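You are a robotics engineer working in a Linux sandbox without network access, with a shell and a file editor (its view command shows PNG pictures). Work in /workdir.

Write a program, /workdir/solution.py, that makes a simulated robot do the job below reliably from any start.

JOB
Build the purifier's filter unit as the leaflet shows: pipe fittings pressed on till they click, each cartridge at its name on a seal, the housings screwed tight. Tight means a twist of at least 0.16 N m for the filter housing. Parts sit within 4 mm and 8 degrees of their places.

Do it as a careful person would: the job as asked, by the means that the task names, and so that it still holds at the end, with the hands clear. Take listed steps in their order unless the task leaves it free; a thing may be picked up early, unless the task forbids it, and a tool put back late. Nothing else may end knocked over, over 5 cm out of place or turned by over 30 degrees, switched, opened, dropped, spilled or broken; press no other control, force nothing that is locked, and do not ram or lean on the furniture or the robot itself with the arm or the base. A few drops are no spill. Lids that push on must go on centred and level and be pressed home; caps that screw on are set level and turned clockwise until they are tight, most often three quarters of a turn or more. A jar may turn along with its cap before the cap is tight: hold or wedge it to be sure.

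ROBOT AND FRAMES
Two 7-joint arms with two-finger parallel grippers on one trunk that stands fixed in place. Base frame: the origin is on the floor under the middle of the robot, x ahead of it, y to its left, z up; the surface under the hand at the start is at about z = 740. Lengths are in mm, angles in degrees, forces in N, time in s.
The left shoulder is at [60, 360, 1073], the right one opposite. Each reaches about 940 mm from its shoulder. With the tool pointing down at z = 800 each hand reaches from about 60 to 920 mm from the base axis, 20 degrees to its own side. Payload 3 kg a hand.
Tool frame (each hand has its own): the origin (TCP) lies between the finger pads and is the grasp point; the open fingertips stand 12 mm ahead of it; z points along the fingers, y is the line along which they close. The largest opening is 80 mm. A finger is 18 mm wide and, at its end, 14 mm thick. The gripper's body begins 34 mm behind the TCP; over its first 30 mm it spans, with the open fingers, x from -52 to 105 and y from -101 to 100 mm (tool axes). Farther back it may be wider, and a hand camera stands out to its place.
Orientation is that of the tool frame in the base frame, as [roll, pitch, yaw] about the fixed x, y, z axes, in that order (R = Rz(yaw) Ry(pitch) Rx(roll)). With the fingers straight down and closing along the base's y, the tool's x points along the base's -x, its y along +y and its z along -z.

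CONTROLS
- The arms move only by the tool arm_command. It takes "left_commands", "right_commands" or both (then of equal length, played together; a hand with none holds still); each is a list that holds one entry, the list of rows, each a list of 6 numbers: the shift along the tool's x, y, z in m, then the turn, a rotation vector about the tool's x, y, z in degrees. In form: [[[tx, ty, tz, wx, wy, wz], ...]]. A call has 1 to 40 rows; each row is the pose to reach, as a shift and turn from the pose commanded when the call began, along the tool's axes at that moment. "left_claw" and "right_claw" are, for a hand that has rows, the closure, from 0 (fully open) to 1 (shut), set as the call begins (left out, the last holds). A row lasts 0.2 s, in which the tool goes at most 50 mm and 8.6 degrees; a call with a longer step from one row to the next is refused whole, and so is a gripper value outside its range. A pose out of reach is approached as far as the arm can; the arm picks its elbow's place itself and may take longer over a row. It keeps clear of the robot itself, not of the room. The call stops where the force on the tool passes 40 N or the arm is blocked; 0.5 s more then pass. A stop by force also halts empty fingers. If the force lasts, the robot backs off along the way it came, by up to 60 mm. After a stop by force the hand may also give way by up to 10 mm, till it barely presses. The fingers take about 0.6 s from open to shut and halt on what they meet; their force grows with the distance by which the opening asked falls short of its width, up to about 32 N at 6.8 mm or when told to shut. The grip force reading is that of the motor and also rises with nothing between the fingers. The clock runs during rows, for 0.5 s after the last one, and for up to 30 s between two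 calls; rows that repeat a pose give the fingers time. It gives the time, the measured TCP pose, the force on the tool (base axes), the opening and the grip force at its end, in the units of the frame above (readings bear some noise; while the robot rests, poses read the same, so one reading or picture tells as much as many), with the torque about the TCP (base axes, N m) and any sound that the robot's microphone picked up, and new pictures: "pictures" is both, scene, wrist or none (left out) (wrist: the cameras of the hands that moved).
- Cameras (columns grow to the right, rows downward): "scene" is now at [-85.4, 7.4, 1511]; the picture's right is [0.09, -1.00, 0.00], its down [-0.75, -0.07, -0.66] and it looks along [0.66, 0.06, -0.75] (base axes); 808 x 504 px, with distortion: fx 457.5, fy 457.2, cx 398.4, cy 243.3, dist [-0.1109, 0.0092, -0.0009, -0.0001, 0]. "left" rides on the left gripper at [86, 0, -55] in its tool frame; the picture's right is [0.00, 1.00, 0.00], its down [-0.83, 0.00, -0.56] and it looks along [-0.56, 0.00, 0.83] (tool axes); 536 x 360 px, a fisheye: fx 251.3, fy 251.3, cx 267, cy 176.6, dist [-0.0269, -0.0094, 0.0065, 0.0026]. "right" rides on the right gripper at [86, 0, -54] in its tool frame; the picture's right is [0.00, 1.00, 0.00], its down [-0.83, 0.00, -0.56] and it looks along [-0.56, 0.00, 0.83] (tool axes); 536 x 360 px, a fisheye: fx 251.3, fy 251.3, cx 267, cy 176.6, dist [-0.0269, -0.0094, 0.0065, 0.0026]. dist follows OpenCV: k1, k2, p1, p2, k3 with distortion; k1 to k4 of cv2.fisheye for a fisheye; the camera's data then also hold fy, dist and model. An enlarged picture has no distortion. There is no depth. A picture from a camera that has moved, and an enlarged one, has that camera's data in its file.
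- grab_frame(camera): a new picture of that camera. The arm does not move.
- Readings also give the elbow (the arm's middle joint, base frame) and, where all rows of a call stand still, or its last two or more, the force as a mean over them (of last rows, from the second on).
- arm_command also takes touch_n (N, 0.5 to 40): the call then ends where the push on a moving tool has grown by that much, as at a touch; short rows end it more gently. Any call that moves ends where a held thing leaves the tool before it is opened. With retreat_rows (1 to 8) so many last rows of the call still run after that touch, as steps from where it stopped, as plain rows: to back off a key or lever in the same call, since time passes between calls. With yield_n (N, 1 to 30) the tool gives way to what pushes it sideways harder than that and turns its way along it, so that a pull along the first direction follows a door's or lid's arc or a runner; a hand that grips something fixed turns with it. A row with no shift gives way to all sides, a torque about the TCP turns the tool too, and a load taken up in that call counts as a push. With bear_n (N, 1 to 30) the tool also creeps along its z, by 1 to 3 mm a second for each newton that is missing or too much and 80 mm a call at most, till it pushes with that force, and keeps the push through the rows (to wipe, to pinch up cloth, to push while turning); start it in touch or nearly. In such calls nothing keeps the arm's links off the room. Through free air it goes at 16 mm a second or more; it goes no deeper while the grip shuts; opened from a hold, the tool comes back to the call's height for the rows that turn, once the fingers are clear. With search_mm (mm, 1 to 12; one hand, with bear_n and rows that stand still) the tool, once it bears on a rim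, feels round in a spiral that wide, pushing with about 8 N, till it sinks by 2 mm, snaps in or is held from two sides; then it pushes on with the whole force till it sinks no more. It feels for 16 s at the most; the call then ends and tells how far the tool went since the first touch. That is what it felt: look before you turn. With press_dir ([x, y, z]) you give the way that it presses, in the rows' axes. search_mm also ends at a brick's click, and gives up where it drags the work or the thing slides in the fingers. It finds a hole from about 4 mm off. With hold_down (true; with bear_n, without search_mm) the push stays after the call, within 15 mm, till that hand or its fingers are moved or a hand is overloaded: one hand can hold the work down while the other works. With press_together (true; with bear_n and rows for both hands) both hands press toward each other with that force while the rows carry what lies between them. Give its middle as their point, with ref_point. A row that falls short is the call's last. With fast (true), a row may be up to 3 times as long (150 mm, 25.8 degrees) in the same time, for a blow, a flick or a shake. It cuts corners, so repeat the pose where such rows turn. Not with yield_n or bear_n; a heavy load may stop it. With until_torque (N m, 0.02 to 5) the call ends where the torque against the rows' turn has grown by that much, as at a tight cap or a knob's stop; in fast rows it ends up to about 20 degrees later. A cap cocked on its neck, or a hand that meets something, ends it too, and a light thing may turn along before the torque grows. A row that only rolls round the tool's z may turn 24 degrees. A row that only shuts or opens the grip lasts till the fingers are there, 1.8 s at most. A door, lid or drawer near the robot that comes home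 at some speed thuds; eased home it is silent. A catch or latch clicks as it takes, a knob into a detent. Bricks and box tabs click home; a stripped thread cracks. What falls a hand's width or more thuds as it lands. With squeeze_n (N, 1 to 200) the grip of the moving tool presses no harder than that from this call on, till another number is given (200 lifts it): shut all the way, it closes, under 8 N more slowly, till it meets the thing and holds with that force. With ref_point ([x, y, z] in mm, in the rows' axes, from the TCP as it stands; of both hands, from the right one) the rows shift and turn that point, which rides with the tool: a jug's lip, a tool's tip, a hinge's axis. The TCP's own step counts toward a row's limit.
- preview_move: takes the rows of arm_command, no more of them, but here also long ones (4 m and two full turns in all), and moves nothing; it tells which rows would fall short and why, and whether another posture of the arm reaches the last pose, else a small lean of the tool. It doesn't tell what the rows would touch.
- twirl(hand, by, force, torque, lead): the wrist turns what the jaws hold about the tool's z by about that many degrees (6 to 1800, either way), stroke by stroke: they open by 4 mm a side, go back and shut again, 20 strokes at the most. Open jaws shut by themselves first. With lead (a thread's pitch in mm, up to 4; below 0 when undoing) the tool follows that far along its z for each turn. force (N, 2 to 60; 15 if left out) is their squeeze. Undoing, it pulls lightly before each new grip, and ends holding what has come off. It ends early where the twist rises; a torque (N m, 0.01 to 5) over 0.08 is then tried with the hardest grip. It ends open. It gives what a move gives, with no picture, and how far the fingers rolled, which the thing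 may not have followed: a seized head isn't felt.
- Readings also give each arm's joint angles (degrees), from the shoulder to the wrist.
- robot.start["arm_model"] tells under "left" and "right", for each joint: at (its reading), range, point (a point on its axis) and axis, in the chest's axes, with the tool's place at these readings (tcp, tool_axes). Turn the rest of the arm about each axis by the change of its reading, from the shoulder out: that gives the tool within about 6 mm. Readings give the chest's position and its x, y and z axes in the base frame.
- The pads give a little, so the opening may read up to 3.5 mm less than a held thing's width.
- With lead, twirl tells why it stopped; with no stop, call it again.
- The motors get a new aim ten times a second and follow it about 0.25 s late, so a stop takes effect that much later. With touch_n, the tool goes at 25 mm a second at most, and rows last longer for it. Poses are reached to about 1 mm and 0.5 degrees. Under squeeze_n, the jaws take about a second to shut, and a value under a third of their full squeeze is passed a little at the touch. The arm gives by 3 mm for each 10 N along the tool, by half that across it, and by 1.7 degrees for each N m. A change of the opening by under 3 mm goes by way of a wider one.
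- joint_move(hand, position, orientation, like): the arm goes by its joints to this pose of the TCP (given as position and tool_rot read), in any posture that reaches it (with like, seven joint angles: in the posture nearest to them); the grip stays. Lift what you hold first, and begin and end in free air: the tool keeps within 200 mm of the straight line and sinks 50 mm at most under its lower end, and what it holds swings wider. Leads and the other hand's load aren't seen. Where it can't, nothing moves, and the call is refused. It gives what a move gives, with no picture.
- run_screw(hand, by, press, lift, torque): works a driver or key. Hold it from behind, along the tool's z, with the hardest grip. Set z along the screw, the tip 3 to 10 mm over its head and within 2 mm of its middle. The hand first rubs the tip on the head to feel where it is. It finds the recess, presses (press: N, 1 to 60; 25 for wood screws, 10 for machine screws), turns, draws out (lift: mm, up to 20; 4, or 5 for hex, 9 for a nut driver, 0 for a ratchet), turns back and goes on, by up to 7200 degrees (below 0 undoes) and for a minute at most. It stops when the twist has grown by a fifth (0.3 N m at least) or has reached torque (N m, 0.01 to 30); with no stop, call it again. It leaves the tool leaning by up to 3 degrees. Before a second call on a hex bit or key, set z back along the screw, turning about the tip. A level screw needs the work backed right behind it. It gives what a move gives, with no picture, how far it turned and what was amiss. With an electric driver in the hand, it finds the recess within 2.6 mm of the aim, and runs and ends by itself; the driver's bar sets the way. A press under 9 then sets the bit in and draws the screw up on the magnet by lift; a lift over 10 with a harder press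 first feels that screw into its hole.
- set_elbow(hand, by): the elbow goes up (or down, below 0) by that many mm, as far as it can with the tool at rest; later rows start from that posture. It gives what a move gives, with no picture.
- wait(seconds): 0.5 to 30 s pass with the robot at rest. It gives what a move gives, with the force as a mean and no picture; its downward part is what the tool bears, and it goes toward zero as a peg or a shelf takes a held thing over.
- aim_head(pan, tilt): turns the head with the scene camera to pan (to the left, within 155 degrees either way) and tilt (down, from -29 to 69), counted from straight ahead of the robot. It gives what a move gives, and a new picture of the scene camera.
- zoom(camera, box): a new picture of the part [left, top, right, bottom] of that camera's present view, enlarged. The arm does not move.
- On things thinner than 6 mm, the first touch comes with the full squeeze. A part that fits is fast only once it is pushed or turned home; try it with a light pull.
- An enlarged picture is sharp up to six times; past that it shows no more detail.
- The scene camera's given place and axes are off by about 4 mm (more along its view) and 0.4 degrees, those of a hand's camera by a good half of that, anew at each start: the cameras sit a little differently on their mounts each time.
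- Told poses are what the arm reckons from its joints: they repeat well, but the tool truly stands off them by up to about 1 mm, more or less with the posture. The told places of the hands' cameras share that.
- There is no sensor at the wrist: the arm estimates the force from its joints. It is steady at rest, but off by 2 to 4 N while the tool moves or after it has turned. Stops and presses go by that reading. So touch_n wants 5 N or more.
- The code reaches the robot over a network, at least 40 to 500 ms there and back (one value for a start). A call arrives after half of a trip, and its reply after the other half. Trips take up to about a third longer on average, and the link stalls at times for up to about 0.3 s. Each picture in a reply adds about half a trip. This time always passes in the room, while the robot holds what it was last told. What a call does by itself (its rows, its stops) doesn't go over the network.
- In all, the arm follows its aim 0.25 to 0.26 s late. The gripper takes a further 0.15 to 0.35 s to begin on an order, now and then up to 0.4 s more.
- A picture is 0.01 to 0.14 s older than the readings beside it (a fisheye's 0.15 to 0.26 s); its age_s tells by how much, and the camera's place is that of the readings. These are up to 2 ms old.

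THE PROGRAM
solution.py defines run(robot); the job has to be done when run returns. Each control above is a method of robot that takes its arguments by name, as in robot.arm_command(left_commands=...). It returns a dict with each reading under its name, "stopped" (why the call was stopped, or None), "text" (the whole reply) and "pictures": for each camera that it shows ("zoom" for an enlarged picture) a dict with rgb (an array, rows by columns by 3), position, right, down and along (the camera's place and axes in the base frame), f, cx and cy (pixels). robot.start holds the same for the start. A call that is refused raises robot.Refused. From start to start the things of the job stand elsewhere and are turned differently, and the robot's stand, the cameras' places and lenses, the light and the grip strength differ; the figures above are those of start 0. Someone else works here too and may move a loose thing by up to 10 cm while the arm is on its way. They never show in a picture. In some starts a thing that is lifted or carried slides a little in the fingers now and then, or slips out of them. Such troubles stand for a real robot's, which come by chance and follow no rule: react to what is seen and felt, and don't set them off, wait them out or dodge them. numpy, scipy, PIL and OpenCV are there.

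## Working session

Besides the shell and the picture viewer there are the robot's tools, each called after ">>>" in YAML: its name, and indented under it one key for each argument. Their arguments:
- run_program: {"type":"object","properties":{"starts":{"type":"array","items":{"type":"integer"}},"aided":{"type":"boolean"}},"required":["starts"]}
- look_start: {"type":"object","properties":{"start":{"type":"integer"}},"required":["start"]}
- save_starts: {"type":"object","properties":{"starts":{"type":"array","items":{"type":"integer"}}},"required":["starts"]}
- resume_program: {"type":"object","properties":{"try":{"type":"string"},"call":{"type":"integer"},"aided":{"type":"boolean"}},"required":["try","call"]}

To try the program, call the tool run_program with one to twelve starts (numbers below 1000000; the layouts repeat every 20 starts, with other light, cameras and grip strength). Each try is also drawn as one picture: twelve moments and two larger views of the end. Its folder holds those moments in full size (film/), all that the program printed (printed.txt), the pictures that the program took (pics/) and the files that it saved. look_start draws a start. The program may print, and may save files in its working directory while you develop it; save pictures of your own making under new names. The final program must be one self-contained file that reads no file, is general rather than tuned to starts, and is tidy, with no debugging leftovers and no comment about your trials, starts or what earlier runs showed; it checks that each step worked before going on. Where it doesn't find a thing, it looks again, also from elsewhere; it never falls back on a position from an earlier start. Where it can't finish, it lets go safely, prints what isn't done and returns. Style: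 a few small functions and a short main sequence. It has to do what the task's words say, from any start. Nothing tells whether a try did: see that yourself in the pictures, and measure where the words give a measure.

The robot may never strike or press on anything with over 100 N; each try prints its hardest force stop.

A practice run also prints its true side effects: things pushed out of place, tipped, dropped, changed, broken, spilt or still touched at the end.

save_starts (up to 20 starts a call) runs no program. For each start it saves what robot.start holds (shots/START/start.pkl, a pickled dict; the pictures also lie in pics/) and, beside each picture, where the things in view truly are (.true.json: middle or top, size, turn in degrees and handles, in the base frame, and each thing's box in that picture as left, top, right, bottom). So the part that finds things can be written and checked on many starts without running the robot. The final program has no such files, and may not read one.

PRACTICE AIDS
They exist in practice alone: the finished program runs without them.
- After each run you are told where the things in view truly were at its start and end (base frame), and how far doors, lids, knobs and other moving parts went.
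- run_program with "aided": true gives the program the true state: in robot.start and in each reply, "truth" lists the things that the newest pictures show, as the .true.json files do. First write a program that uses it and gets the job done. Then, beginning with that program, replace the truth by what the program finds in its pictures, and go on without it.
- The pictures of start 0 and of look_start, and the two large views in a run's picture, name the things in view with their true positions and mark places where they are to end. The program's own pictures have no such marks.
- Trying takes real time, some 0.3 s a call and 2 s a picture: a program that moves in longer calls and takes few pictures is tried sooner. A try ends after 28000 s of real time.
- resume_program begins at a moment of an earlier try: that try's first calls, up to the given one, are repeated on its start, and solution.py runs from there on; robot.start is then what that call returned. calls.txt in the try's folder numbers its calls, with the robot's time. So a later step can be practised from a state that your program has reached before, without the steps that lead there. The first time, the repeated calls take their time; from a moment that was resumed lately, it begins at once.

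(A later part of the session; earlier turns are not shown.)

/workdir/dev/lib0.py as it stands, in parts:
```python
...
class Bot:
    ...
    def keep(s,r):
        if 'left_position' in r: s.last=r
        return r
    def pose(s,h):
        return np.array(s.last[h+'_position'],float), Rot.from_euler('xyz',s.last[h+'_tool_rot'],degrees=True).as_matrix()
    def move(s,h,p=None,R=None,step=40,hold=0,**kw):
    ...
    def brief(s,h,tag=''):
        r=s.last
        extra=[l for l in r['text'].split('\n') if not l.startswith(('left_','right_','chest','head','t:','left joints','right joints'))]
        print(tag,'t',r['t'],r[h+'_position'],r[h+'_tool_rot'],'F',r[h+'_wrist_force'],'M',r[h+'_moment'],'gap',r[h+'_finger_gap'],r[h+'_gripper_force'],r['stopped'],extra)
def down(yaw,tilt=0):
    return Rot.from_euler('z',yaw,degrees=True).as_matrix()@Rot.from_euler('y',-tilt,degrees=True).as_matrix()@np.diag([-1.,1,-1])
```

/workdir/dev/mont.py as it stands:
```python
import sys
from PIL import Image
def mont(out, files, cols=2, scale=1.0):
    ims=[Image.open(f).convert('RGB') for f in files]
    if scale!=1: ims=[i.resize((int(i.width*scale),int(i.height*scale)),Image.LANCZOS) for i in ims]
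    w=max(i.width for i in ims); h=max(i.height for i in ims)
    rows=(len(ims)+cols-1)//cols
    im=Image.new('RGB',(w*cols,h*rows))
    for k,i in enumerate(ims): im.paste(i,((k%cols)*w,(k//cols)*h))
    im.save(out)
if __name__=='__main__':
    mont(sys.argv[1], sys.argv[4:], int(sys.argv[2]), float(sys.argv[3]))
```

```bash
cd /workdir; cut -c1-420 runs/003_start0/printed.txt | head -12; ls runs/003_start0/pics/*.png; P=runs/003_start0/pics;  python3 dev/mont.py dev/a.png 3 1 $(ls $P/*_zoom.png | sed -n 2,5p) $(ls $P/*_left.png | sed -n 2,3p);  python3 dev/mont.py dev/b.png 2 1 $(ls $P/*_zoom.png | sed -n 6,7p); cat $(ls $P/*_zoom.json | sed -n 2p)
```

```text
['filter base', 'rubber seal', 'sediment cartridge', 'rubber seal', 'carbon cartridge', 'rubber seal', 'membrane cartridge', 'rubber seal', 'mineral cartridge', 'filter housing', 'filter housing', 'filter housing', 'filter housing', 'link pipe', 'link pipe', 'link pipe']
dict_keys(['stopped', 'text', '5.57 times; it has an f, cx and cy of its own', 'truth', 'pictures'])
[{'name': 'filter base', 'centre': [683.0, 13.0, 774.0], 'size': [310.0, 120.0, 68.0], 'yaw': -90.0, 'tilt': 0, 'foot_top_z': [740.0, 808.0]}, {'name': 'rubber seal', 'centre': [479.0, 130.0, 745.0], 'size': [28.0, 28.0, 10.0], 'yaw': -145.0, 'tilt': 0, 'foot_top_z': [740.0, 750.0]}, {'name': 'sediment cartridge', 'centre': [569.0, -233.0, 776.0], 'size': [36.0, 36.0, 72.0], 'yaw': -21.0, 'tilt': 0, 'foot_top_z': [74
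 t 3.9 [689.2, 12.8, 900.1] [179.9, -0.1, -180.0] F [-1.3, 1.7, -1.2] M [-0.2, -0.08, -0.16] gap 80.0 0.1 None []
dict_keys(['stopped', 'text', 't', 'left_position', 'left_tool_rot', 'left_wrist_force', 'left_moment', 'left_finger_gap', 'left_gripper_force', 'left_joint angles', 'left_elbow', 'right_position', 'right_tool_rot', 'right_wrist_force', 'right_moment', 'right_finger_gap', 'right_gripper_force', 'right_joint angles', 'right_elbow', "left joints allow a turn about the tool's z of", 'chest position', 'chest axes', 'head
[{'name': 'filter base', 'centre': [683.0, 13.0, 774.0], 'size': [310.0, 120.0, 68.0], 'yaw': -90.0, 'tilt': 0, 'foot_top_z': [740.0, 808.0]}, {'name': 'rubber seal', 'centre': [479.0, 130.0, 745.0], 'size': [28.0, 28.0, 10.0], 'yaw': -145.0, 'tilt': 0, 'foot_top_z': [740.0, 750.0]}, {'name': 'sediment cartridge', 'centre': [569.0, -233.0, 776.0], 'size': [36.0, 36.0, 72.0], 'yaw': -21.0, 'tilt': 0, 'foot_top_z': [74
 t 5.6 [690.5, 89.0, 870.0] [-179.9, 0.1, 179.9] F [0.4, -1.0, -1.0] M [0.12, 0.14, -0.14] gap 80.0 0.0 None []
 t 7.3 [691.0, -58.7, 870.0] [179.8, 0.0, -179.9] F [0.1, 0.9, -2.0] M [-0.12, -0.12, -0.05] gap 80.0 0.1 None []
 t 9.3 [560.0, 13.0, 879.6] [-179.9, 0.1, -180.0] F [0.0, -0.8, -1.8] M [0.25, 0.07, -0.02] gap 80.0 0.0 None []
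 t 11.3 [449.6, 100.2, 999.2] [-179.9, 0.2, -180.0] F [-0.6, 0.7, -1.1] M [-0.1, -0.02, -0.07] gap 80.0 0.1 None []
 t 13.4 [450.5, 100.3, 1000.8] [-180.0, 0.0, -180.0] F [-0.4, 0.1, -2.0] M [-0.07, -0.13, -0.14] gap 80.0 0.1 None []
 t 16.9 [449.6, 99.8, 1000.2] [179.6, 0.0, -90.1] F [-1.4, -2.2, -1.1] M [0.22, -0.07, -0.2] gap 80.0 0.0 None []
runs/003_start0/pics/000_left.png
runs/003_start0/pics/000_right.png
runs/003_start0/pics/000_scene.png
runs/003_start0/pics/001_zoom.png
runs/003_start0/pics/003_left.png
runs/003_start0/pics/003_scene.png
runs/003_start0/pics/004_zoom.png
runs/003_start0/pics/005_left.png
runs/003_start0/pics/006_zoom.png
runs/003_start0/pics/007_left.png
runs/003_start0/pics/008_zoom.png
runs/003_start0/pics/009_left.png
runs/003_start0/pics/011_zoom.png
runs/003_start0/pics/013_scene.png
runs/003_start0/pics/014_scene.png
runs/003_start0/pics/015_zoom.png
runs/003_start0/pics/016_scene.png
runs/003_start0/pics/017_zoom.png
{"position": [602.9, 13.2, 954.8], "right": [0.0003, 1.0, 0.0005], "down": [0.8267, -0.0005, 0.5627], "along": [0.5627, 0.0002, -0.8267], "f": 410.0, "cx": 272.9, "cy": 304.1, "age_s": 0.224}
```

View /workdir/dev/a.png

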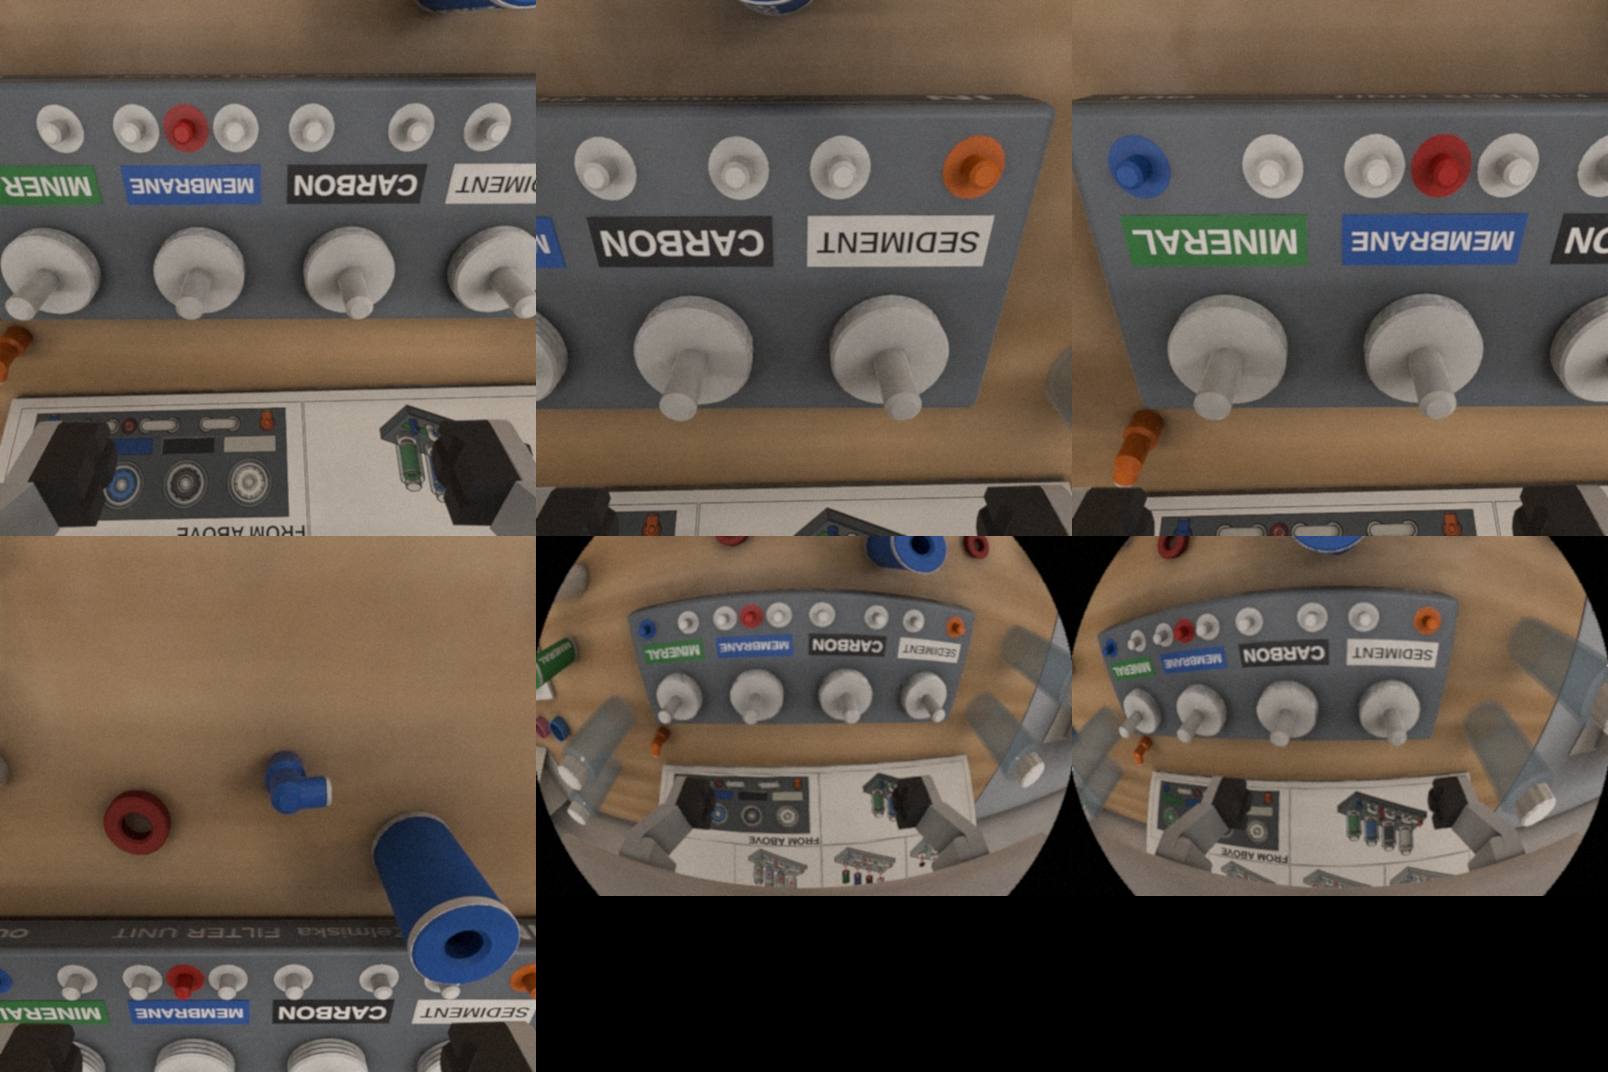

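View /workdir/dev/b.png

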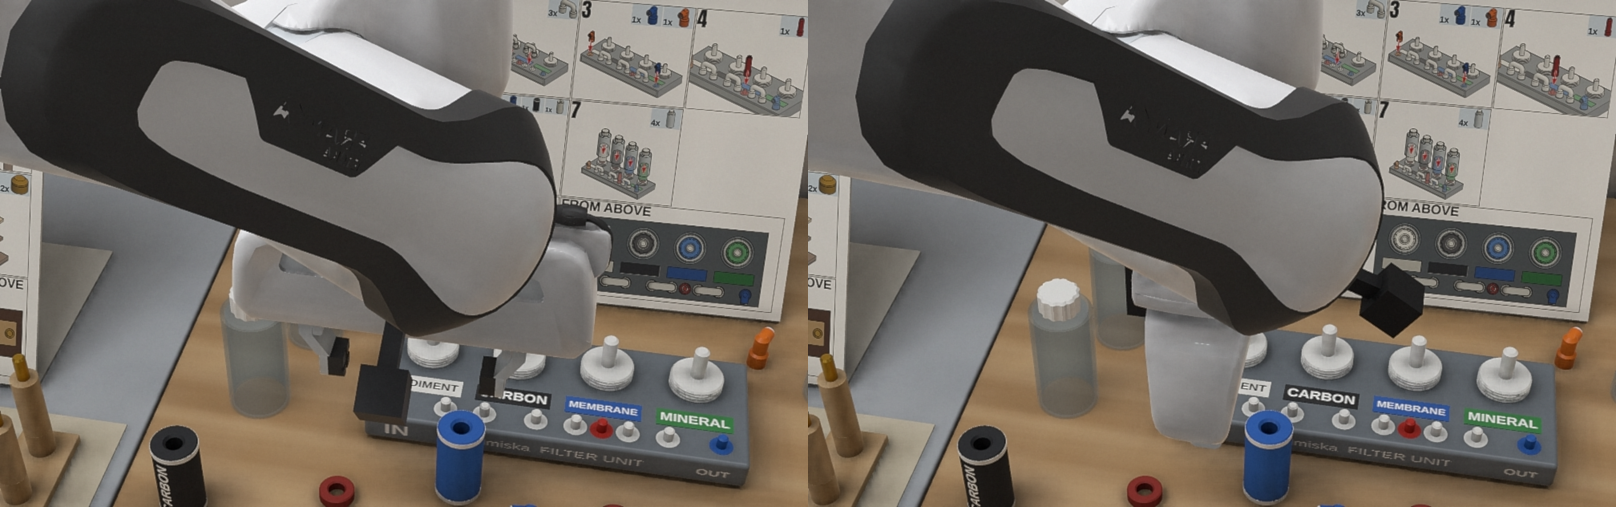

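```bash
cd /workdir; cat > dev/e2.py <<'E'
def look(pos,tgt,up=(0,0,1)):
    # tool pose so that the camera is at pos and looks at tgt, with tool x up-ish
    a=np.array(tgt,float)-pos; a/=np.linalg.norm(a)
    r=np.cross(a,up); r/=np.linalg.norm(r); d=np.cross(a,r)
    C=np.array([[0,1,0],[-.8267,0,-.5627],[-.5627,0,.8267]]).T
    R=np.c_[r,d,a]@C.T
    return np.array(pos)-R@[86,0,-55],R
def run(robot):
    b=Bot(robot)
    b.move('left',[500,100,1000],down(0))
    b.move('right',[480,-330,1100],down(0))
    b.move('right',[480,-250,1050],down(90,0))
    p,R=look(np.array([470,-230,1040.]),[470,100,1040],up=(0,0,1))
    print(p,Rot.from_matrix(R).as_euler('xyz',degrees=True))
    # camera below the hand
    b.move('right',[470,-150,1090],down(90,56)); b.brief('right')
    robot.grab_frame(camera='right')
    robot.zoom(camera='right',box=[148,57,388,297])
    b.move('left',[500,100,1000],down(90)); b.brief('left')
    robot.zoom(camera='right',box=[148,57,388,297])
    b.move('left',[500,100,1000],down(-90),claw=0.7); b.brief('left')
    robot.zoom(camera='right',box=[148,57,388,297])
    b.move('left',[500,100,1000],down(0),claw=1); b.brief('left')
    robot.zoom(camera='left',box=[208,200,328,320])
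    b.move('left',[500,100,1000],down(0),claw=0); b.brief('left')
    b.move('right',[400,-400,1050],down(0))
    def see(h,tgt,half):
        pic=robot.grab_frame(camera=h)['pictures'][h]
        d=np.array(tgt)-pic['position']; x,y,z=d@pic['right'],d@pic['down'],d@pic['along']
        th=np.arctan2(np.hypot(x,y),z); u=pic['cx']+pic['f']*th*x/np.hypot(x,y); v=pic['cy']+pic['f']*th*y/np.hypot(x,y)
        robot.zoom(camera=h,box=[int(max(0,u-half)),int(max(0,v-half)),int(min(536,u+half)),int(min(360,v+half))])
    for tgt,at,half in [([426,12,757],[350,12,830],45),([470,-103,757],[400,-103,830],45),([560,28,757],[490,28,850],45),([470,220,765],[380,220,830],45),([653,265,800],[530,200,900],80),([583,84,776],[500,84,880],60)]:
        b.move('left',at[:2]+[900],down(0)); b.move('left',at,down(0)); b.brief('left')
        see('left',tgt,half)
        b.move('left',at[:2]+[900],down(0));
E
cat dev/lib0.py dev/e2.py > solution.py
```

```text
(no output)
```

>>> run_program:
  starts: [0]

```text
start 0: the program ran to its end; ended at 50 s after 44 calls; force stops 0; side effects: none; picture: runs/004_start0/film.png
truly, at the start (base frame, mm): filter base middle [683.0, 13.0, 774.0], turned -90.0 degrees; rubber seal middle [479.0, 130.0, 745.0], turned -145.0 degrees; sediment cartridge middle [569.0, -233.0, 776.0], turned -21.0 degrees; rubber seal middle [568.0, -41.0, 745.0], turned 40.0 degrees; carbon cartridge middle [527.0, 293.0, 776.0], turned -108.0 degrees; rubber seal middle [557.0, 177.0, 745.0], turned -178.0 degrees; membrane cartridge middle [583.0, 84.0, 776.0], turned 85.0 degrees; rubber seal middle [405.0, -273.0, 745.0], turned 121.0 degrees; mineral cartridge middle [648.0, -281.0, 776.0], turned -151.0 degrees; filter housing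 middle [653.0, 265.0, 800.0], turned -149.0 degrees; filter housing middle [745.0, -219.0, 800.0], turned -83.0 degrees; filter housing middle [743.0, 238.0, 800.0], turned -101.0 degrees; filter housing middle [838.0, -296.0, 800.0], turned -135.0 degrees; link pipe middle [528.0, -103.0, 757.0], turned 5.0 degrees; link pipe middle [426.0, 12.0, 757.0], turned 24.0 degrees; link pipe middle [470.0, -103.0, 757.0], turned -95.0 degrees
truly, at the end (base frame, mm): filter base middle [683.0, 13.0, 774.0], turned -90.0 degrees; rubber seal middle [479.0, 130.0, 745.0], turned -145.0 degrees; sediment cartridge middle [569.0, -233.0, 776.0], turned -21.0 degrees; rubber seal middle [568.0, -41.0, 745.0], turned 40.0 degrees; carbon cartridge middle [527.0, 293.0, 776.0], turned -108.0 degrees; rubber seal middle [557.0, 177.0, 745.0], turned -178.0 degrees; membrane cartridge middle [583.0, 84.0, 776.0], turned 85.0 degrees; rubber seal middle [405.0, -273.0, 745.0], turned 121.0 degrees; mineral cartridge middle [648.0, -281.0, 776.0], turned -151.0 degrees; filter housing middle [653.0, 265.0, 800.0], turned -149.0 degrees; filter housing middle [745.0, -219.0, 800.0], turned -83.0 degrees; filter housing middle [743.0, 238.0, 800.0], turned -101.0 degrees; filter housing middle [838.0, -296.0, 800.0], turned -135.0 degrees; link pipe middle [528.0, -103.0, 757.0], turned 5.0 degrees; link pipe middle [426.0, 12.0, 757.0], turned 24.0 degrees; link pipe middle [470.0, -103.0, 757.0], turned -95.0 degrees
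[ 470.     -136.1393  999.8523] [-2.54444375e-14 -5.57585243e+01 -9.00000000e+01]
 t 8.0 [471.1, -150.7, 1090.9] [-179.9, 56.0, -90.3] F [-4.9, -2.0, 1.3] M [0.21, -0.54, -0.32] gap 80.0 0.1 None []
 t 13.4 [499.9, 100.0, 1000.1] [179.9, -0.2, -89.8] F [-1.2, -1.4, -0.3] M [0.17, -0.09, -0.38] gap 80.0 0.1 None []
 t 15.8 [499.9, 101.0, 999.9] [-179.8, 0.0, -42.0] F [-1.7, -2.0, 0.6] M [0.16, -0.06, -0.23] gap 23.6 0.0 None ['left hand out of reach, approached as far as the arm can: row 7 (row 7: joint 2, 7 at its end (1 is at the shoulder); short by 1.0 mm and 7.0 degrees)']
 t 20.3 [499.5, 100.4, 1000.2] [-179.6, -0.3, 179.9] F [-0.8, -0.9, -1.9] M [0.06, 0.0, -0.13] gap 0.0 25.0 None []
 t 21.9 [500.9, 100.2, 1000.4] [179.9, 0.2, -179.8] F [-0.4, -1.0, -1.8] M [0.02, 0.0, 0.0] gap 79.8 0.1 None []
 t 28.3 [349.8, 11.3, 830.2] [179.8, 0.2, -179.7] F [0.0, 0.0, -0.6] M [-0.1, 0.05, -0.06] gap 79.8 0.0 None []
 t 32.5 [400.1, -102.9, 830.2] [-179.8, -0.1, -179.7] F [0.3, 0.5, -0.5] M [-0.15, 0.01, -0.18] gap 79.8 0.0 None []
 t 36.5 [489.9, 28.2, 849.4] [179.9, 0.0, -179.8] F [-0.1, -0.7, -0.8] M [0.05, -0.11, -0.07] gap 79.8 0.0 None []
 t 41.0 [379.6, 220.0, 830.9] [179.9, 0.0, 179.7] F [-0.2, 1.2, -0.6] M [-0.16, -0.16, -0.13] gap 79.8 0.0 None []
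 t 44.9 [530.4, 200.2, 900.3] [-179.9, 0.4, -179.8] F [-1.9, -0.5, -2.6] M [0.04, -0.15, -0.06] gap 79.8 0.1 None []
 t 48.4 [500.7, 84.6, 880.8] [-179.6, 0.0, 180.0] F [-0.4, -0.1, -1.6] M [-0.04, -0.02, -0.02] gap 79.8 0.0 None []
```

```bash
cd /workdir; P=runs/004_start0/pics; ls $P/*zoom.png | tr '\n' ' '; python3 dev/mont.py dev/a.png 3 1 $(ls $P/*_zoom.png | sed -n '1,2p;4p') ;  python3 dev/mont.py dev/b.png 3 0.8 $(ls $P/*_zoom.png | sed -n 5,10p)
```

```text
runs/004_start0/pics/007_zoom.png runs/004_start0/pics/010_zoom.png runs/004_start0/pics/012_zoom.png runs/004_start0/pics/015_zoom.png runs/004_start0/pics/022_zoom.png runs/004_start0/pics/028_zoom.png runs/004_start0/pics/033_zoom.png runs/004_start0/pics/039_zoom.png runs/004_start0/pics/045_zoom.png runs/004_start0/pics/050_zoom.png 
```

View /workdir/dev/a.png

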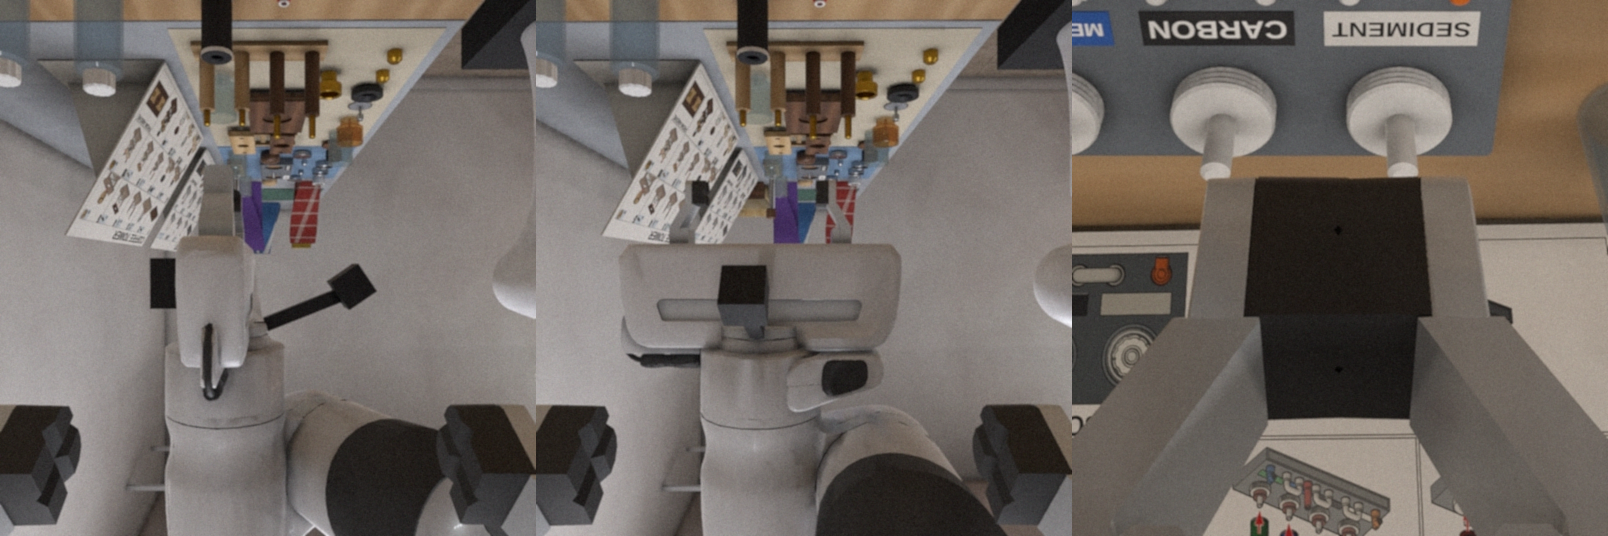

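View /workdir/dev/b.png

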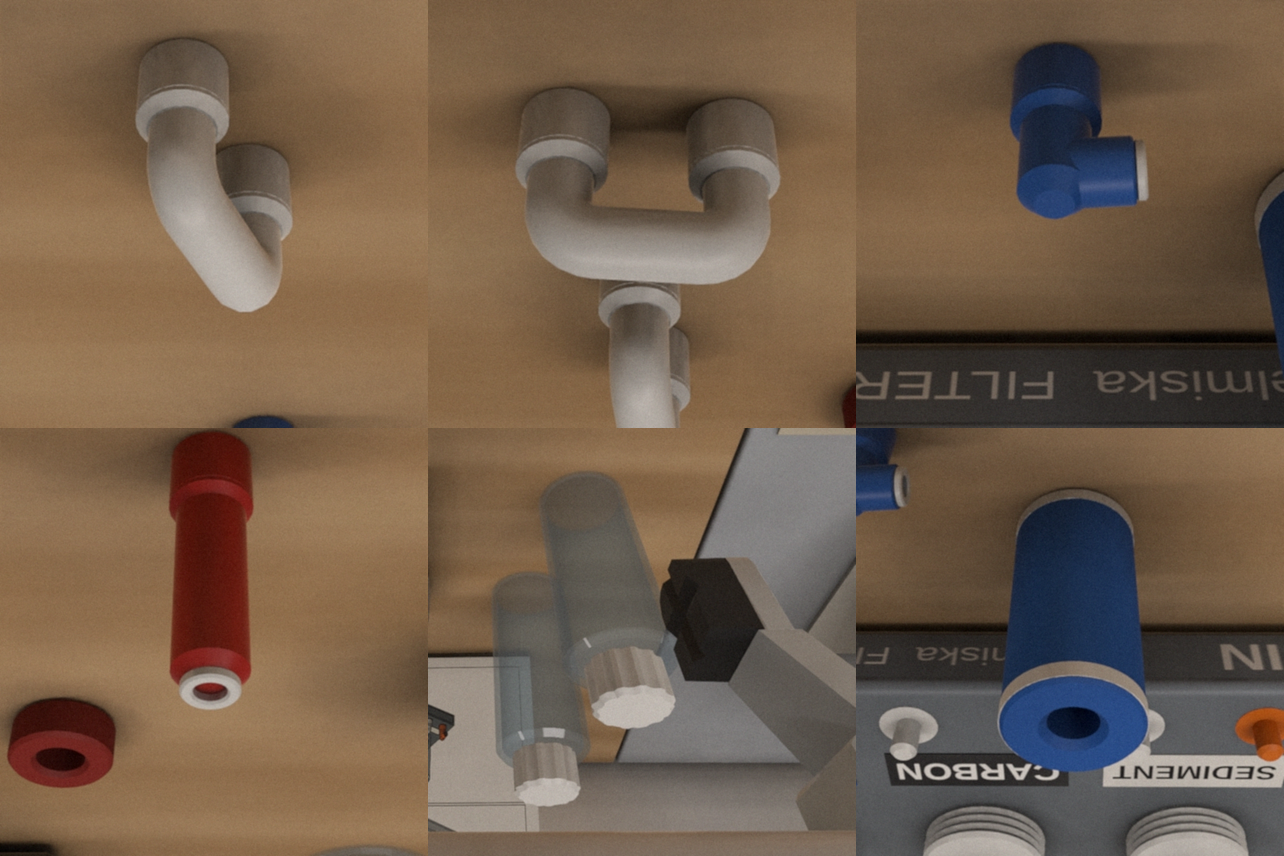

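```bash
cd /workdir; cat > dev/cam.py <<'E'
import numpy as np, json, cv2
from PIL import Image
def load(p):
    p=p.replace('.png','')
    d=json.load(open(p+'.json')); d={k:(np.array(v) if isinstance(v,list) else v) for k,v in d.items()}
    d['rgb']=np.array(Image.open(p+'.png').convert('RGB')); return d
def proj(pic,P):
    d=np.asarray(P,float)-pic['position']; x,y,z=d@pic['right'],d@pic['down'],d@pic['along']
    return np.stack([pic['cx']+pic['f']*x/z,pic['cy']+pic['f']*y/z],-1)
def ray(pic,u,v):
    return pic['right']*(u-pic['cx'])/pic['f']+pic['down']*(v-pic['cy'])/pic['f']+pic['along']
def hit(pic,u,v,ax,val):
    r=ray(pic,u,v); return pic['position']+r*(val-pic['position'][ax])/r[ax]
def rect(pic,o,ex,ey,w,h,s,grid=10):
    X,Y=np.meshgrid(np.arange(w*s)/s,np.arange(h*s)/s)
    P=np.array(o,float)+X[...,None]*ex+Y[...,None]*ey
    uv=proj(pic,P).astype(np.float32)
    im=cv2.remap(pic['rgb'],uv[...,0],uv[...,1],cv2.INTER_CUBIC)
    if grid:
        g=im.copy(); g[::int(grid*s)]=(255,255,0); g[:,::int(grid*s)]=(255,255,0); im=cv2.addWeighted(im,.7,g,.3,0)
    return im
def tri(obs):
    A=np.zeros((3,3));b=np.zeros(3)
    for pic,u,v in obs:
        r=ray(pic,u,v); r/=np.linalg.norm(r); M=np.eye(3)-np.outer(r,r); A+=M; b+=M@pic['position']
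    return np.linalg.solve(A,b)
E
cd dev; python3 -c "
from cam import *
P='../runs/004_start0/pics/'
a=load(P+'007_zoom');b=load(P+'010_zoom');print(a['position'])
A=rect(a,[620,100,1200],np.array([-1,0,0]),np.array([0,0,-1]),250,220,3)
B=rect(b,[620,100,1200],np.array([-1,0,0]),np.array([0,0,-1]),250,220,3)
Image.fromarray(np.hstack([A,B])).save('a.png')
"
```

```text
[ 471.4 -242.7 1051.6]
```

View /workdir/dev/a.png

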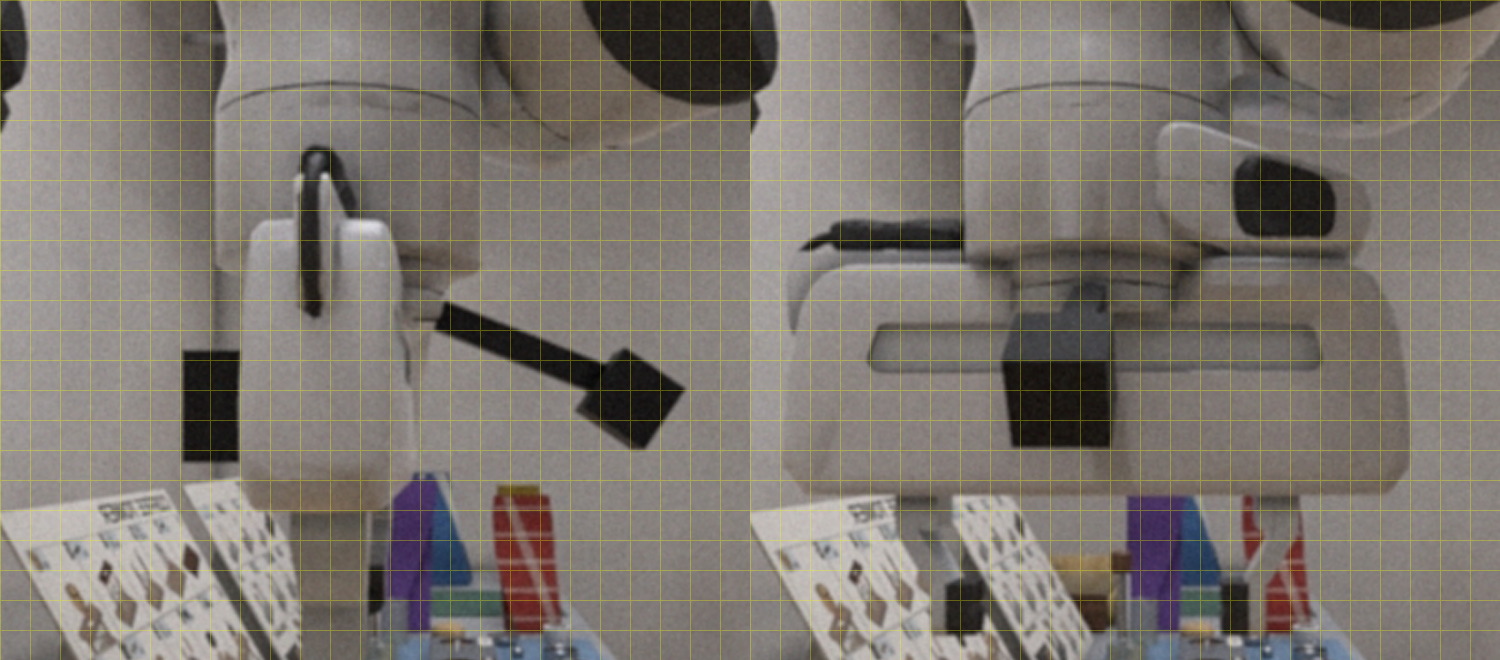

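```bash
cd /workdir/dev; python3 -c "
from cam import *
P='../runs/003_start0/pics/'
a,b,c,d=[load(P+f'{i:03d}_zoom') for i in (4,6,8,11)]
print('membrane label corners',tri([(a,121,165),(c,1343-1072,215),(d,127,1000-536)]),tri([(a,260,165),(c,1528-1072,213),(d,251,1000-536)]))
print('post tip',tri([(a,190,309),(c,1437-1072,405)]), tri([(a,358,308),(b,678-536,407)]))
print('red pin tip',tri([(a,183,133),(c,1432-1072,177),(d,184,991-536)]))
print('boss centre', tri([(a,199,274),(c,1423-1072,350)]))
print('leaflet', hit(a,14,397,2,740), hit(a,535,385,2,740))
ims=[rect(p,[753,173,766],np.array([0,-1,0]),np.array([-1,0,0]),320,140,5) for p in (a,b,c)]
Image.fromarray(np.vstack([np.where((np.arange(1600)<700)[None,:,None],ims[1],ims[2])])).save('a.png')
P='../runs/004_start0/pics/'
l=load(P+'028_zoom'); e=load(P+'033_zoom'); r=load(P+'039_zoom'); h=load(P+'045_zoom'); ca=load(P+'050_zoom')
def side(pic,c,w,hh,s,ex=None):
    if ex is None:
        v=np.array(c[:2])-pic['position'][:2]; v/=np.linalg.norm(v); ex=np.array([v[1],-v[0],0])
    return rect(pic,np.array([c[0],c[1],740+hh-10])-ex*w/2,ex,np.array([0,0,-1]),w,hh,s,5)
print(hit(e,(1057-856)/.8,78/.8,2,740), hit(r,211/.8,(462-428)/.8,2,740))
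ims=[side(l,[470,-103],60,70,8,np.array([np.cos(np.radians(-95)),np.sin(np.radians(-95)),0])),side(e,hit(e,(1057-856)/.8,78/.8,2,740),60,70,8),side(r,hit(r,211/.8,(462-428)/.8,2,740),40,70,8),side(h,[653,265],70,140,4)]
Image.fromarray(np.hstack(ims)).save('b.png')
"
```

```text
membrane label corners [654.28435463 -54.78571589 767.00617518] [654.07425503   8.30507423 767.02073881]
post tip [706.68108874 -23.4537979  804.86924625] [706.29867547  50.85751392 805.6642132 ]
red pin tip [640.81882739 -24.9178541  771.87177305]
boss centre [705.05953886 -23.62430511 775.23175155]
leaflet [ 833.14944018 -180.67646367  740.        ] [820.90203349 205.18516537 740.        ]
[543.4510922   24.39301171 740.        ] [451.10783964 218.44200985 740.        ]
```

View /workdir/dev/a.png

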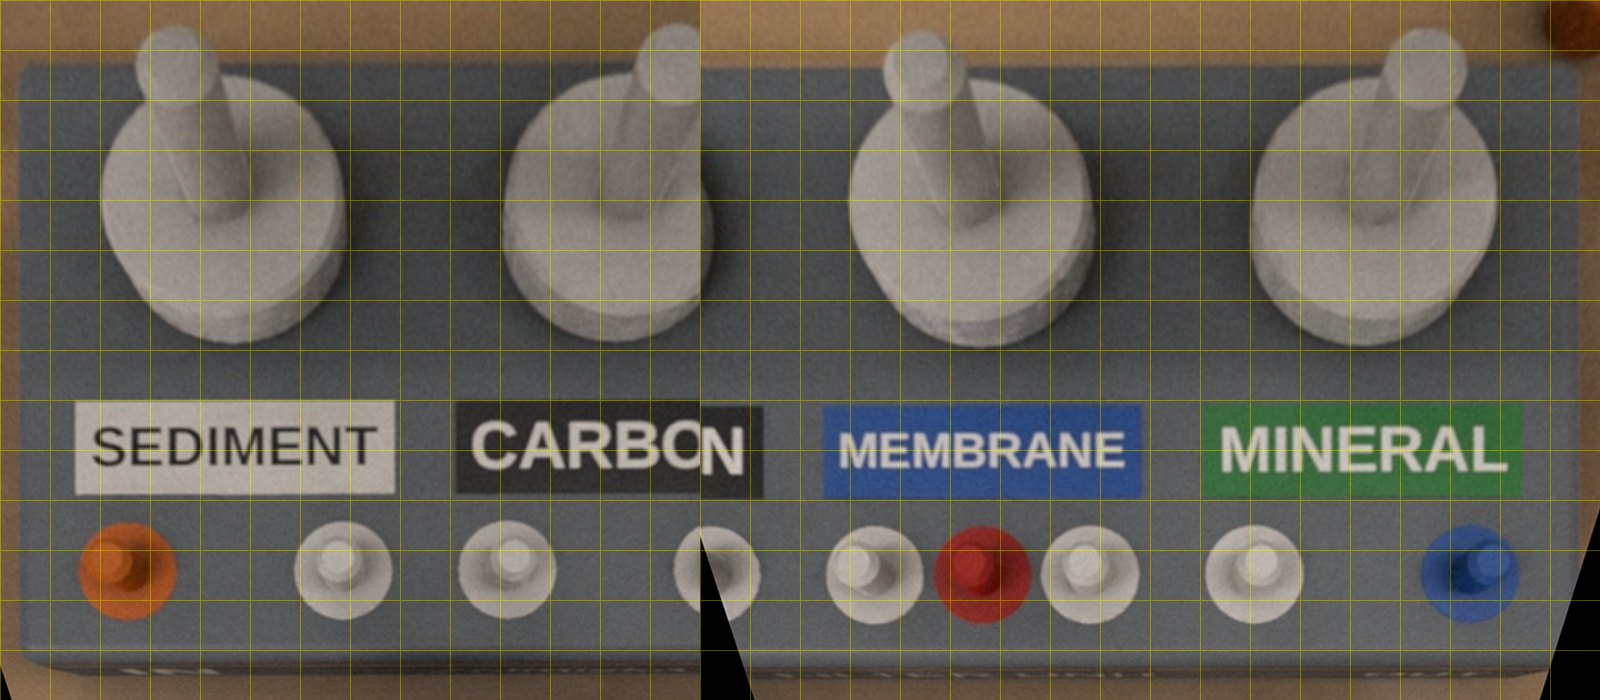

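View /workdir/dev/b.png

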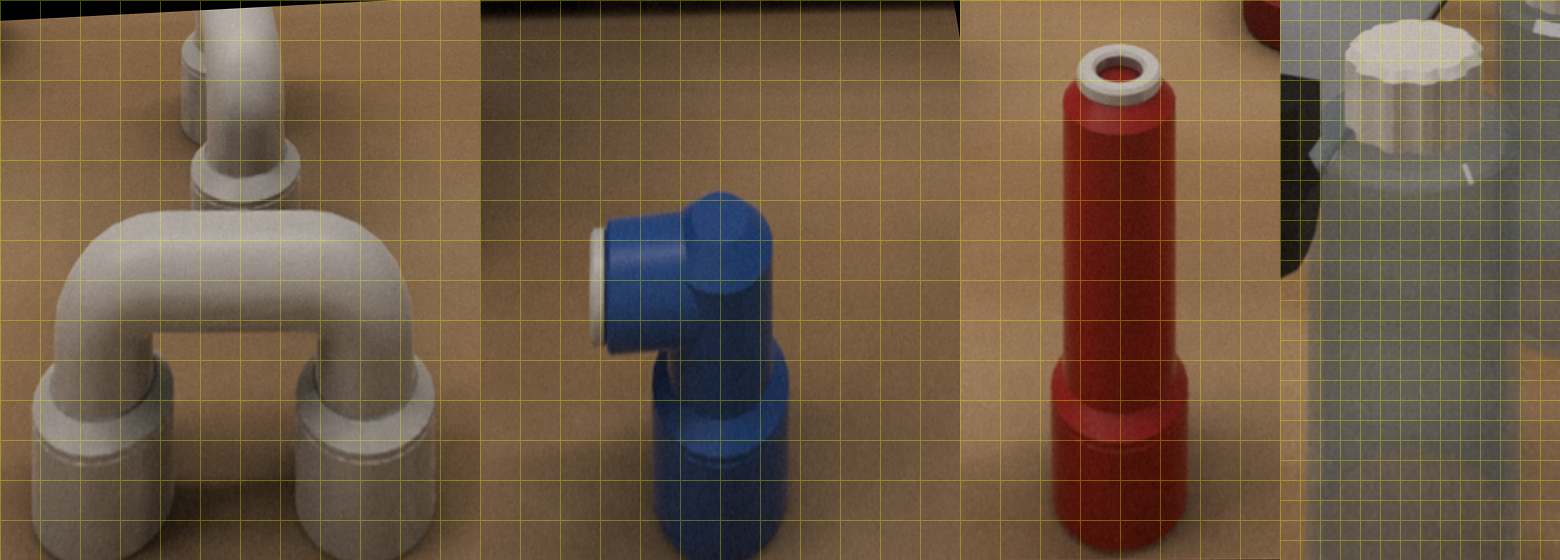

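```bash
cd /workdir; cat >> dev/lib0.py <<'E'
def exact(b,h,p,R,**kw):
    b.move(h,p,R,**kw)
    for i in range(2):
        if np.linalg.norm(b.pose(h)[0]-p)>0.3: b.move(h,p,R)
def see(b,h,tgt,half):
    p,R=b.pose(h)
    if h=='scene': return
    C=np.array([[0,1,0],[-.8267,0,-.5627],[-.5627,0,.8267]])
    x,y,z=C@(R.T@(np.array(tgt)-p)-[86,0,-55])
    th=np.arctan2(np.hypot(x,y),z); u=267+251*th*x/np.hypot(x,y); v=177+251*th*y/np.hypot(x,y)
    b.r.zoom(camera=h,box=[int(max(0,u-half)),int(max(0,v-half)),int(min(536,u+half)),int(min(360,v+half))])
def claw(g): return 1-g/80
def pick(b,h,xy,z,yaw,gap,sq=200):
    R=down(yaw)
    p=b.pose(h)[0]
    b.move(h,[p[0],p[1],max(p[2],920)])
    b.move(h,[*xy,max(920,z+50)],R,claw=claw(gap)); exact(b,h,[*xy,z+30],R); exact(b,h,[*xy,z],R); b.brief(h,'at')
    b.move(h,claw=1,hold=3,squeeze_n=sq); b.brief(h,'shut')
    b.move(h,[*xy,z+40],R); b.move(h,[*xy,max(930,z+130)],R); b.brief(h,'up')
E
cat > dev/e3.py <<'E'
def run(robot):
    b=Bot(robot); h='left'
    b.move('right',[400,-400,1020])
    pick(b,h,[426,12],768,24,30)
    see(b,h,b.pose(h)[0]+[0,0,-15],60)
    R=down(-90)
    b.move(h,[639,87,930],R); exact(b,h,[639,87,812],R); b.brief(h,'over')
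    see(b,h,[639,87,785],60)
    for i in range(14):
        b.move(h,b.pose(h)[0]+[0,0,-2],hold=2); b.brief(h,'dn')
        if b.last['left_wrist_force'][2]>28 or b.last['stopped']: break
    see(b,h,[639,87,785],60)
    b.move(h,claw=claw(30),hold=3); b.brief(h,'open')
    b.move(h,[639,87,930])
    pick(b,h,[470,-103],768,-95,30)
    b.move(h,[639,13,930],R); exact(b,h,[639+1.5,13+1.0,812],R); b.brief(h,'over')
    b.move(h,b.pose(h)[0]+[0,0,-20],step=2,touch_n=6); b.brief(h,'touch')
    b.move(h,hold=8,bear_n=25); b.brief(h,'bear')
    see(b,h,[639,13,785],60)
    b.move(h,claw=claw(30),hold=3); b.brief(h,'open')
    b.move(h,[639,13,930])
    # seal
    pick(b,h,[479,130],753,0,45)
    see(b,h,b.pose(h)[0]+[0,0,-7],60)
    R=down(0)
    b.move(h,[705,124,930],R); exact(b,h,[705,124,828],R); b.brief(h,'over')
    see(b,h,[705,124,808],60)
    b.move(h,[705,124,785],step=4,touch_n=6); b.brief(h,'touch')
    b.move(h,claw=claw(45),hold=3); b.brief(h,'open')
    b.move(h,[705,124,930])
    pick(b,h,[583,84],803,0,55)
    b.move(h,[705,124,930],R); exact(b,h,[705,124,880],R); b.brief(h,'over')
    see(b,h,[705,124,830],80)
    b.move(h,[705,124,840],step=4,touch_n=6); b.brief(h,'touch')
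    b.move(h,claw=claw(55),hold=3); b.brief(h,'open')
    b.move(h,[705,124,930])
    pick(b,h,[653,265],852,0,55)
    b.move(h,[653,265,1000],R);b.move(h,[705,124,1000],R); exact(b,h,[705,124,980],R); b.brief(h,'over')
    see(b,h,[705,124,900],90)
    b.move(h,[705,124,870],step=5,touch_n=6); b.brief(h,'touch')
    see(b,h,[705,124,830],90)
    for i in range(3):
        b.keep(robot.twirl(hand=h,by=360,force=25,torque=0.25,lead=3)); b.brief(h,'twirl')
    b.move(h,[705,124,1000]); b.move(h,[450,300,1000]); robot.zoom(camera='scene',box=[350,140,510,260])
E
cat dev/lib0.py dev/e3.py > solution.py
```

```text
(no output)
```

>>> run_program:
  starts: [0]
  aided: true

```text
start 0: the program ran to its end; ended at 223 s after 117 calls; force stops 1, the hardest at 40 N; side effects: none; picture: runs/005_start0/film.png
truly, at the start (base frame, mm): filter base middle [683.0, 13.0, 774.0], turned -90.0 degrees; rubber seal middle [479.0, 130.0, 745.0], turned -145.0 degrees; sediment cartridge middle [569.0, -233.0, 776.0], turned -21.0 degrees; rubber seal middle [568.0, -41.0, 745.0], turned 40.0 degrees; carbon cartridge middle [527.0, 293.0, 776.0], turned -108.0 degrees; rubber seal middle [557.0, 177.0, 745.0], turned -178.0 degrees; membrane cartridge middle [583.0, 84.0, 776.0], turned 85.0 degrees; rubber seal middle [405.0, -273.0, 745.0], turned 121.0 degrees; mineral cartridge middle [648.0, -281.0, 776.0], turned -151.0 degrees; filter housing middle [653.0, 265.0, 800.0], turned -149.0 degrees; filter housing middle [745.0, -219.0, 800.0], turned -83.0 degrees; filter housing middle [743.0, 238.0, 800.0], turned -101.0 degrees; filter housing middle [838.0, -296.0, 800.0], turned -135.0 degrees; link pipe middle [528.0, -103.0, 757.0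], turned 5.0 degrees; link pipe middle [426.0, 12.0, 757.0], turned 24.0 degrees; link pipe middle [470.0, -103.0, 757.0], turned -95.0 degrees
truly, at the end (base frame, mm): filter base middle [682.0, 14.0, 774.0], turned -90.0 degrees; rubber seal middle [705.0, 124.0, 785.0], turned -144.0 degrees; sediment cartridge middle [569.0, -233.0, 776.0], turned -21.0 degrees; rubber seal middle [568.0, -41.0, 745.0], turned 40.0 degrees; carbon cartridge middle [527.0, 293.0, 776.0], turned -108.0 degrees; rubber seal middle [557.0, 177.0, 745.0], turned -178.0 degrees; membrane cartridge middle [705.0, 125.0, 826.0], turned 85.0 degrees; rubber seal middle [405.0, -273.0, 745.0], turned 121.0 degrees; mineral cartridge middle [648.0, -281.0, 776.0], turned -151.0 degrees; filter housing middle [706.0, 125.0, 829.0], turned -147.0 degrees; filter housing middle [745.0, -219.0, 800.0], turned -83.0 degrees; filter housing middle [743.0, 238.0, 800.0], turned -101.0 degrees; filter housing middle [838.0, -296.0, 800.0], turned -135.0 degrees; link pipe middle [528.0, -103.0, 757.0], turned 5.0 degrees; link pipe middle [640.0, 88.0, 785.0], turned -90.0 degrees; link pipe middle [640.0, 14.0, 785.0], turned -90.0 degrees
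he hardest at 40 N']
over t 112.2 [705.3, 123.5, 879.8] [-180.0, 0.0, 179.8] F [-0.7, 1.5, -1.5] M [-0.3, -0.04, -0.03] gap 35.5 32.1 None ['stops so far: 1, the hardest at 40 N']
touch t 115.0 [705.6, 124.2, 852.9] [-180.0, 0.4, -180.0] F [2.2, -2.0, 1.2] M [0.22, -0.21, 0.14] gap 35.5 32.7 stopped in row 9 (left hand): the force on the tool changed by as much as was asked; the commanded pose now lies on the row's line, as far along as the tool got ['stops so far: 1, the hardest at 40 N', "stopped in row 9 (left hand): the force on the tool changed by as much as was asked; the commanded pose now lies on the row's line, as far along as the tool got"]
open t 116.8 [704.6, 124.4, 853.0] [-179.9, -0.1, -180.0] F [0.7, -1.6, 1.8] M [0.23, 0.11, 0.09] gap 55.5 0.1 None ['stops so far: 1, the hardest at 40 N']
at t 125.6 [652.6, 264.7, 852.1] [179.9, 0.1, -179.6] F [0.0, 0.0, -0.3] M [0.17, -0.11, 0.11] gap 55.5 0.0 None ['stops so far: 1, the hardest at 40 N']
shut t 128.0 [654.0, 263.6, 856.5] [-179.6, 0.4, -179.7] F [0.0, -2.1, 8.3] M [0.14, -0.2, 0.05] gap 33.1 31.1 None ['stops so far: 1, the hardest at 40 N']
up t 130.1 [653.8, 264.3, 982.1] [179.9, -0.2, 179.8] F [0.2, -1.4, -0.9] M [0.29, 0.1, 0.01] gap 33.1 31.0 None ['stops so far: 1, the hardest at 40 N']
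over t 135.0 [705.9, 123.3, 981.0] [180.0, 0.3, 180.0] F [1.5, -0.1, 0.0] M [0.07, 0.1, -0.13] gap 33.1 30.9 None ['stops so far: 1, the hardest at 40 N']
touch t 139.8 [704.6, 124.7, 896.1] [179.9, 0.4, 180.0] F [-0.8, 0.4, 0.2] M [-0.01, -0.15, 0.03] gap 33.1 30.7 stopped in row 20 (left hand): the force on the tool changed by as much as was asked; the commanded pose now lies on the row's line, as far along as the tool got ['stops so far: 1, the hardest at 40 N', "stopped in row 20 (left hand): the force on the tool changed by as much as was asked; the commanded pose now lies on the row's line, as far along as the tool got"]
twirl t 160.2 [706.9, 124.3, 894.0] [180.0, 0.0, -0.1] F [0.3, 2.9, -2.0] M [-0.39, 0.01, 0.35] gap 50.9 0.1 None ['stops so far: 1, the hardest at 40 N', 'fingers rolled: 360.0', 'strokes: 3']
twirl t 189.8 [706.1, 124.6, 891.4] [179.9, 0.3, -0.3] F [0.3, 2.6, -2.0] M [-0.36, 0.09, 0.31] gap 50.9 0.1 None ['stops so far: 1, the hardest at 40 N', 'fingers rolled: 360.0', 'strokes: 3']
twirl t 219.5 [705.5, 124.6, 888.9] [-179.7, 0.5, 0.0] F [-0.4, 2.1, -1.8] M [-0.28, -0.18, 0.44] gap 50.9 0.0 None ['stops so far: 1, the hardest at 40 N', 'fingers rolled: 360.0', 'strokes: 3']
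```

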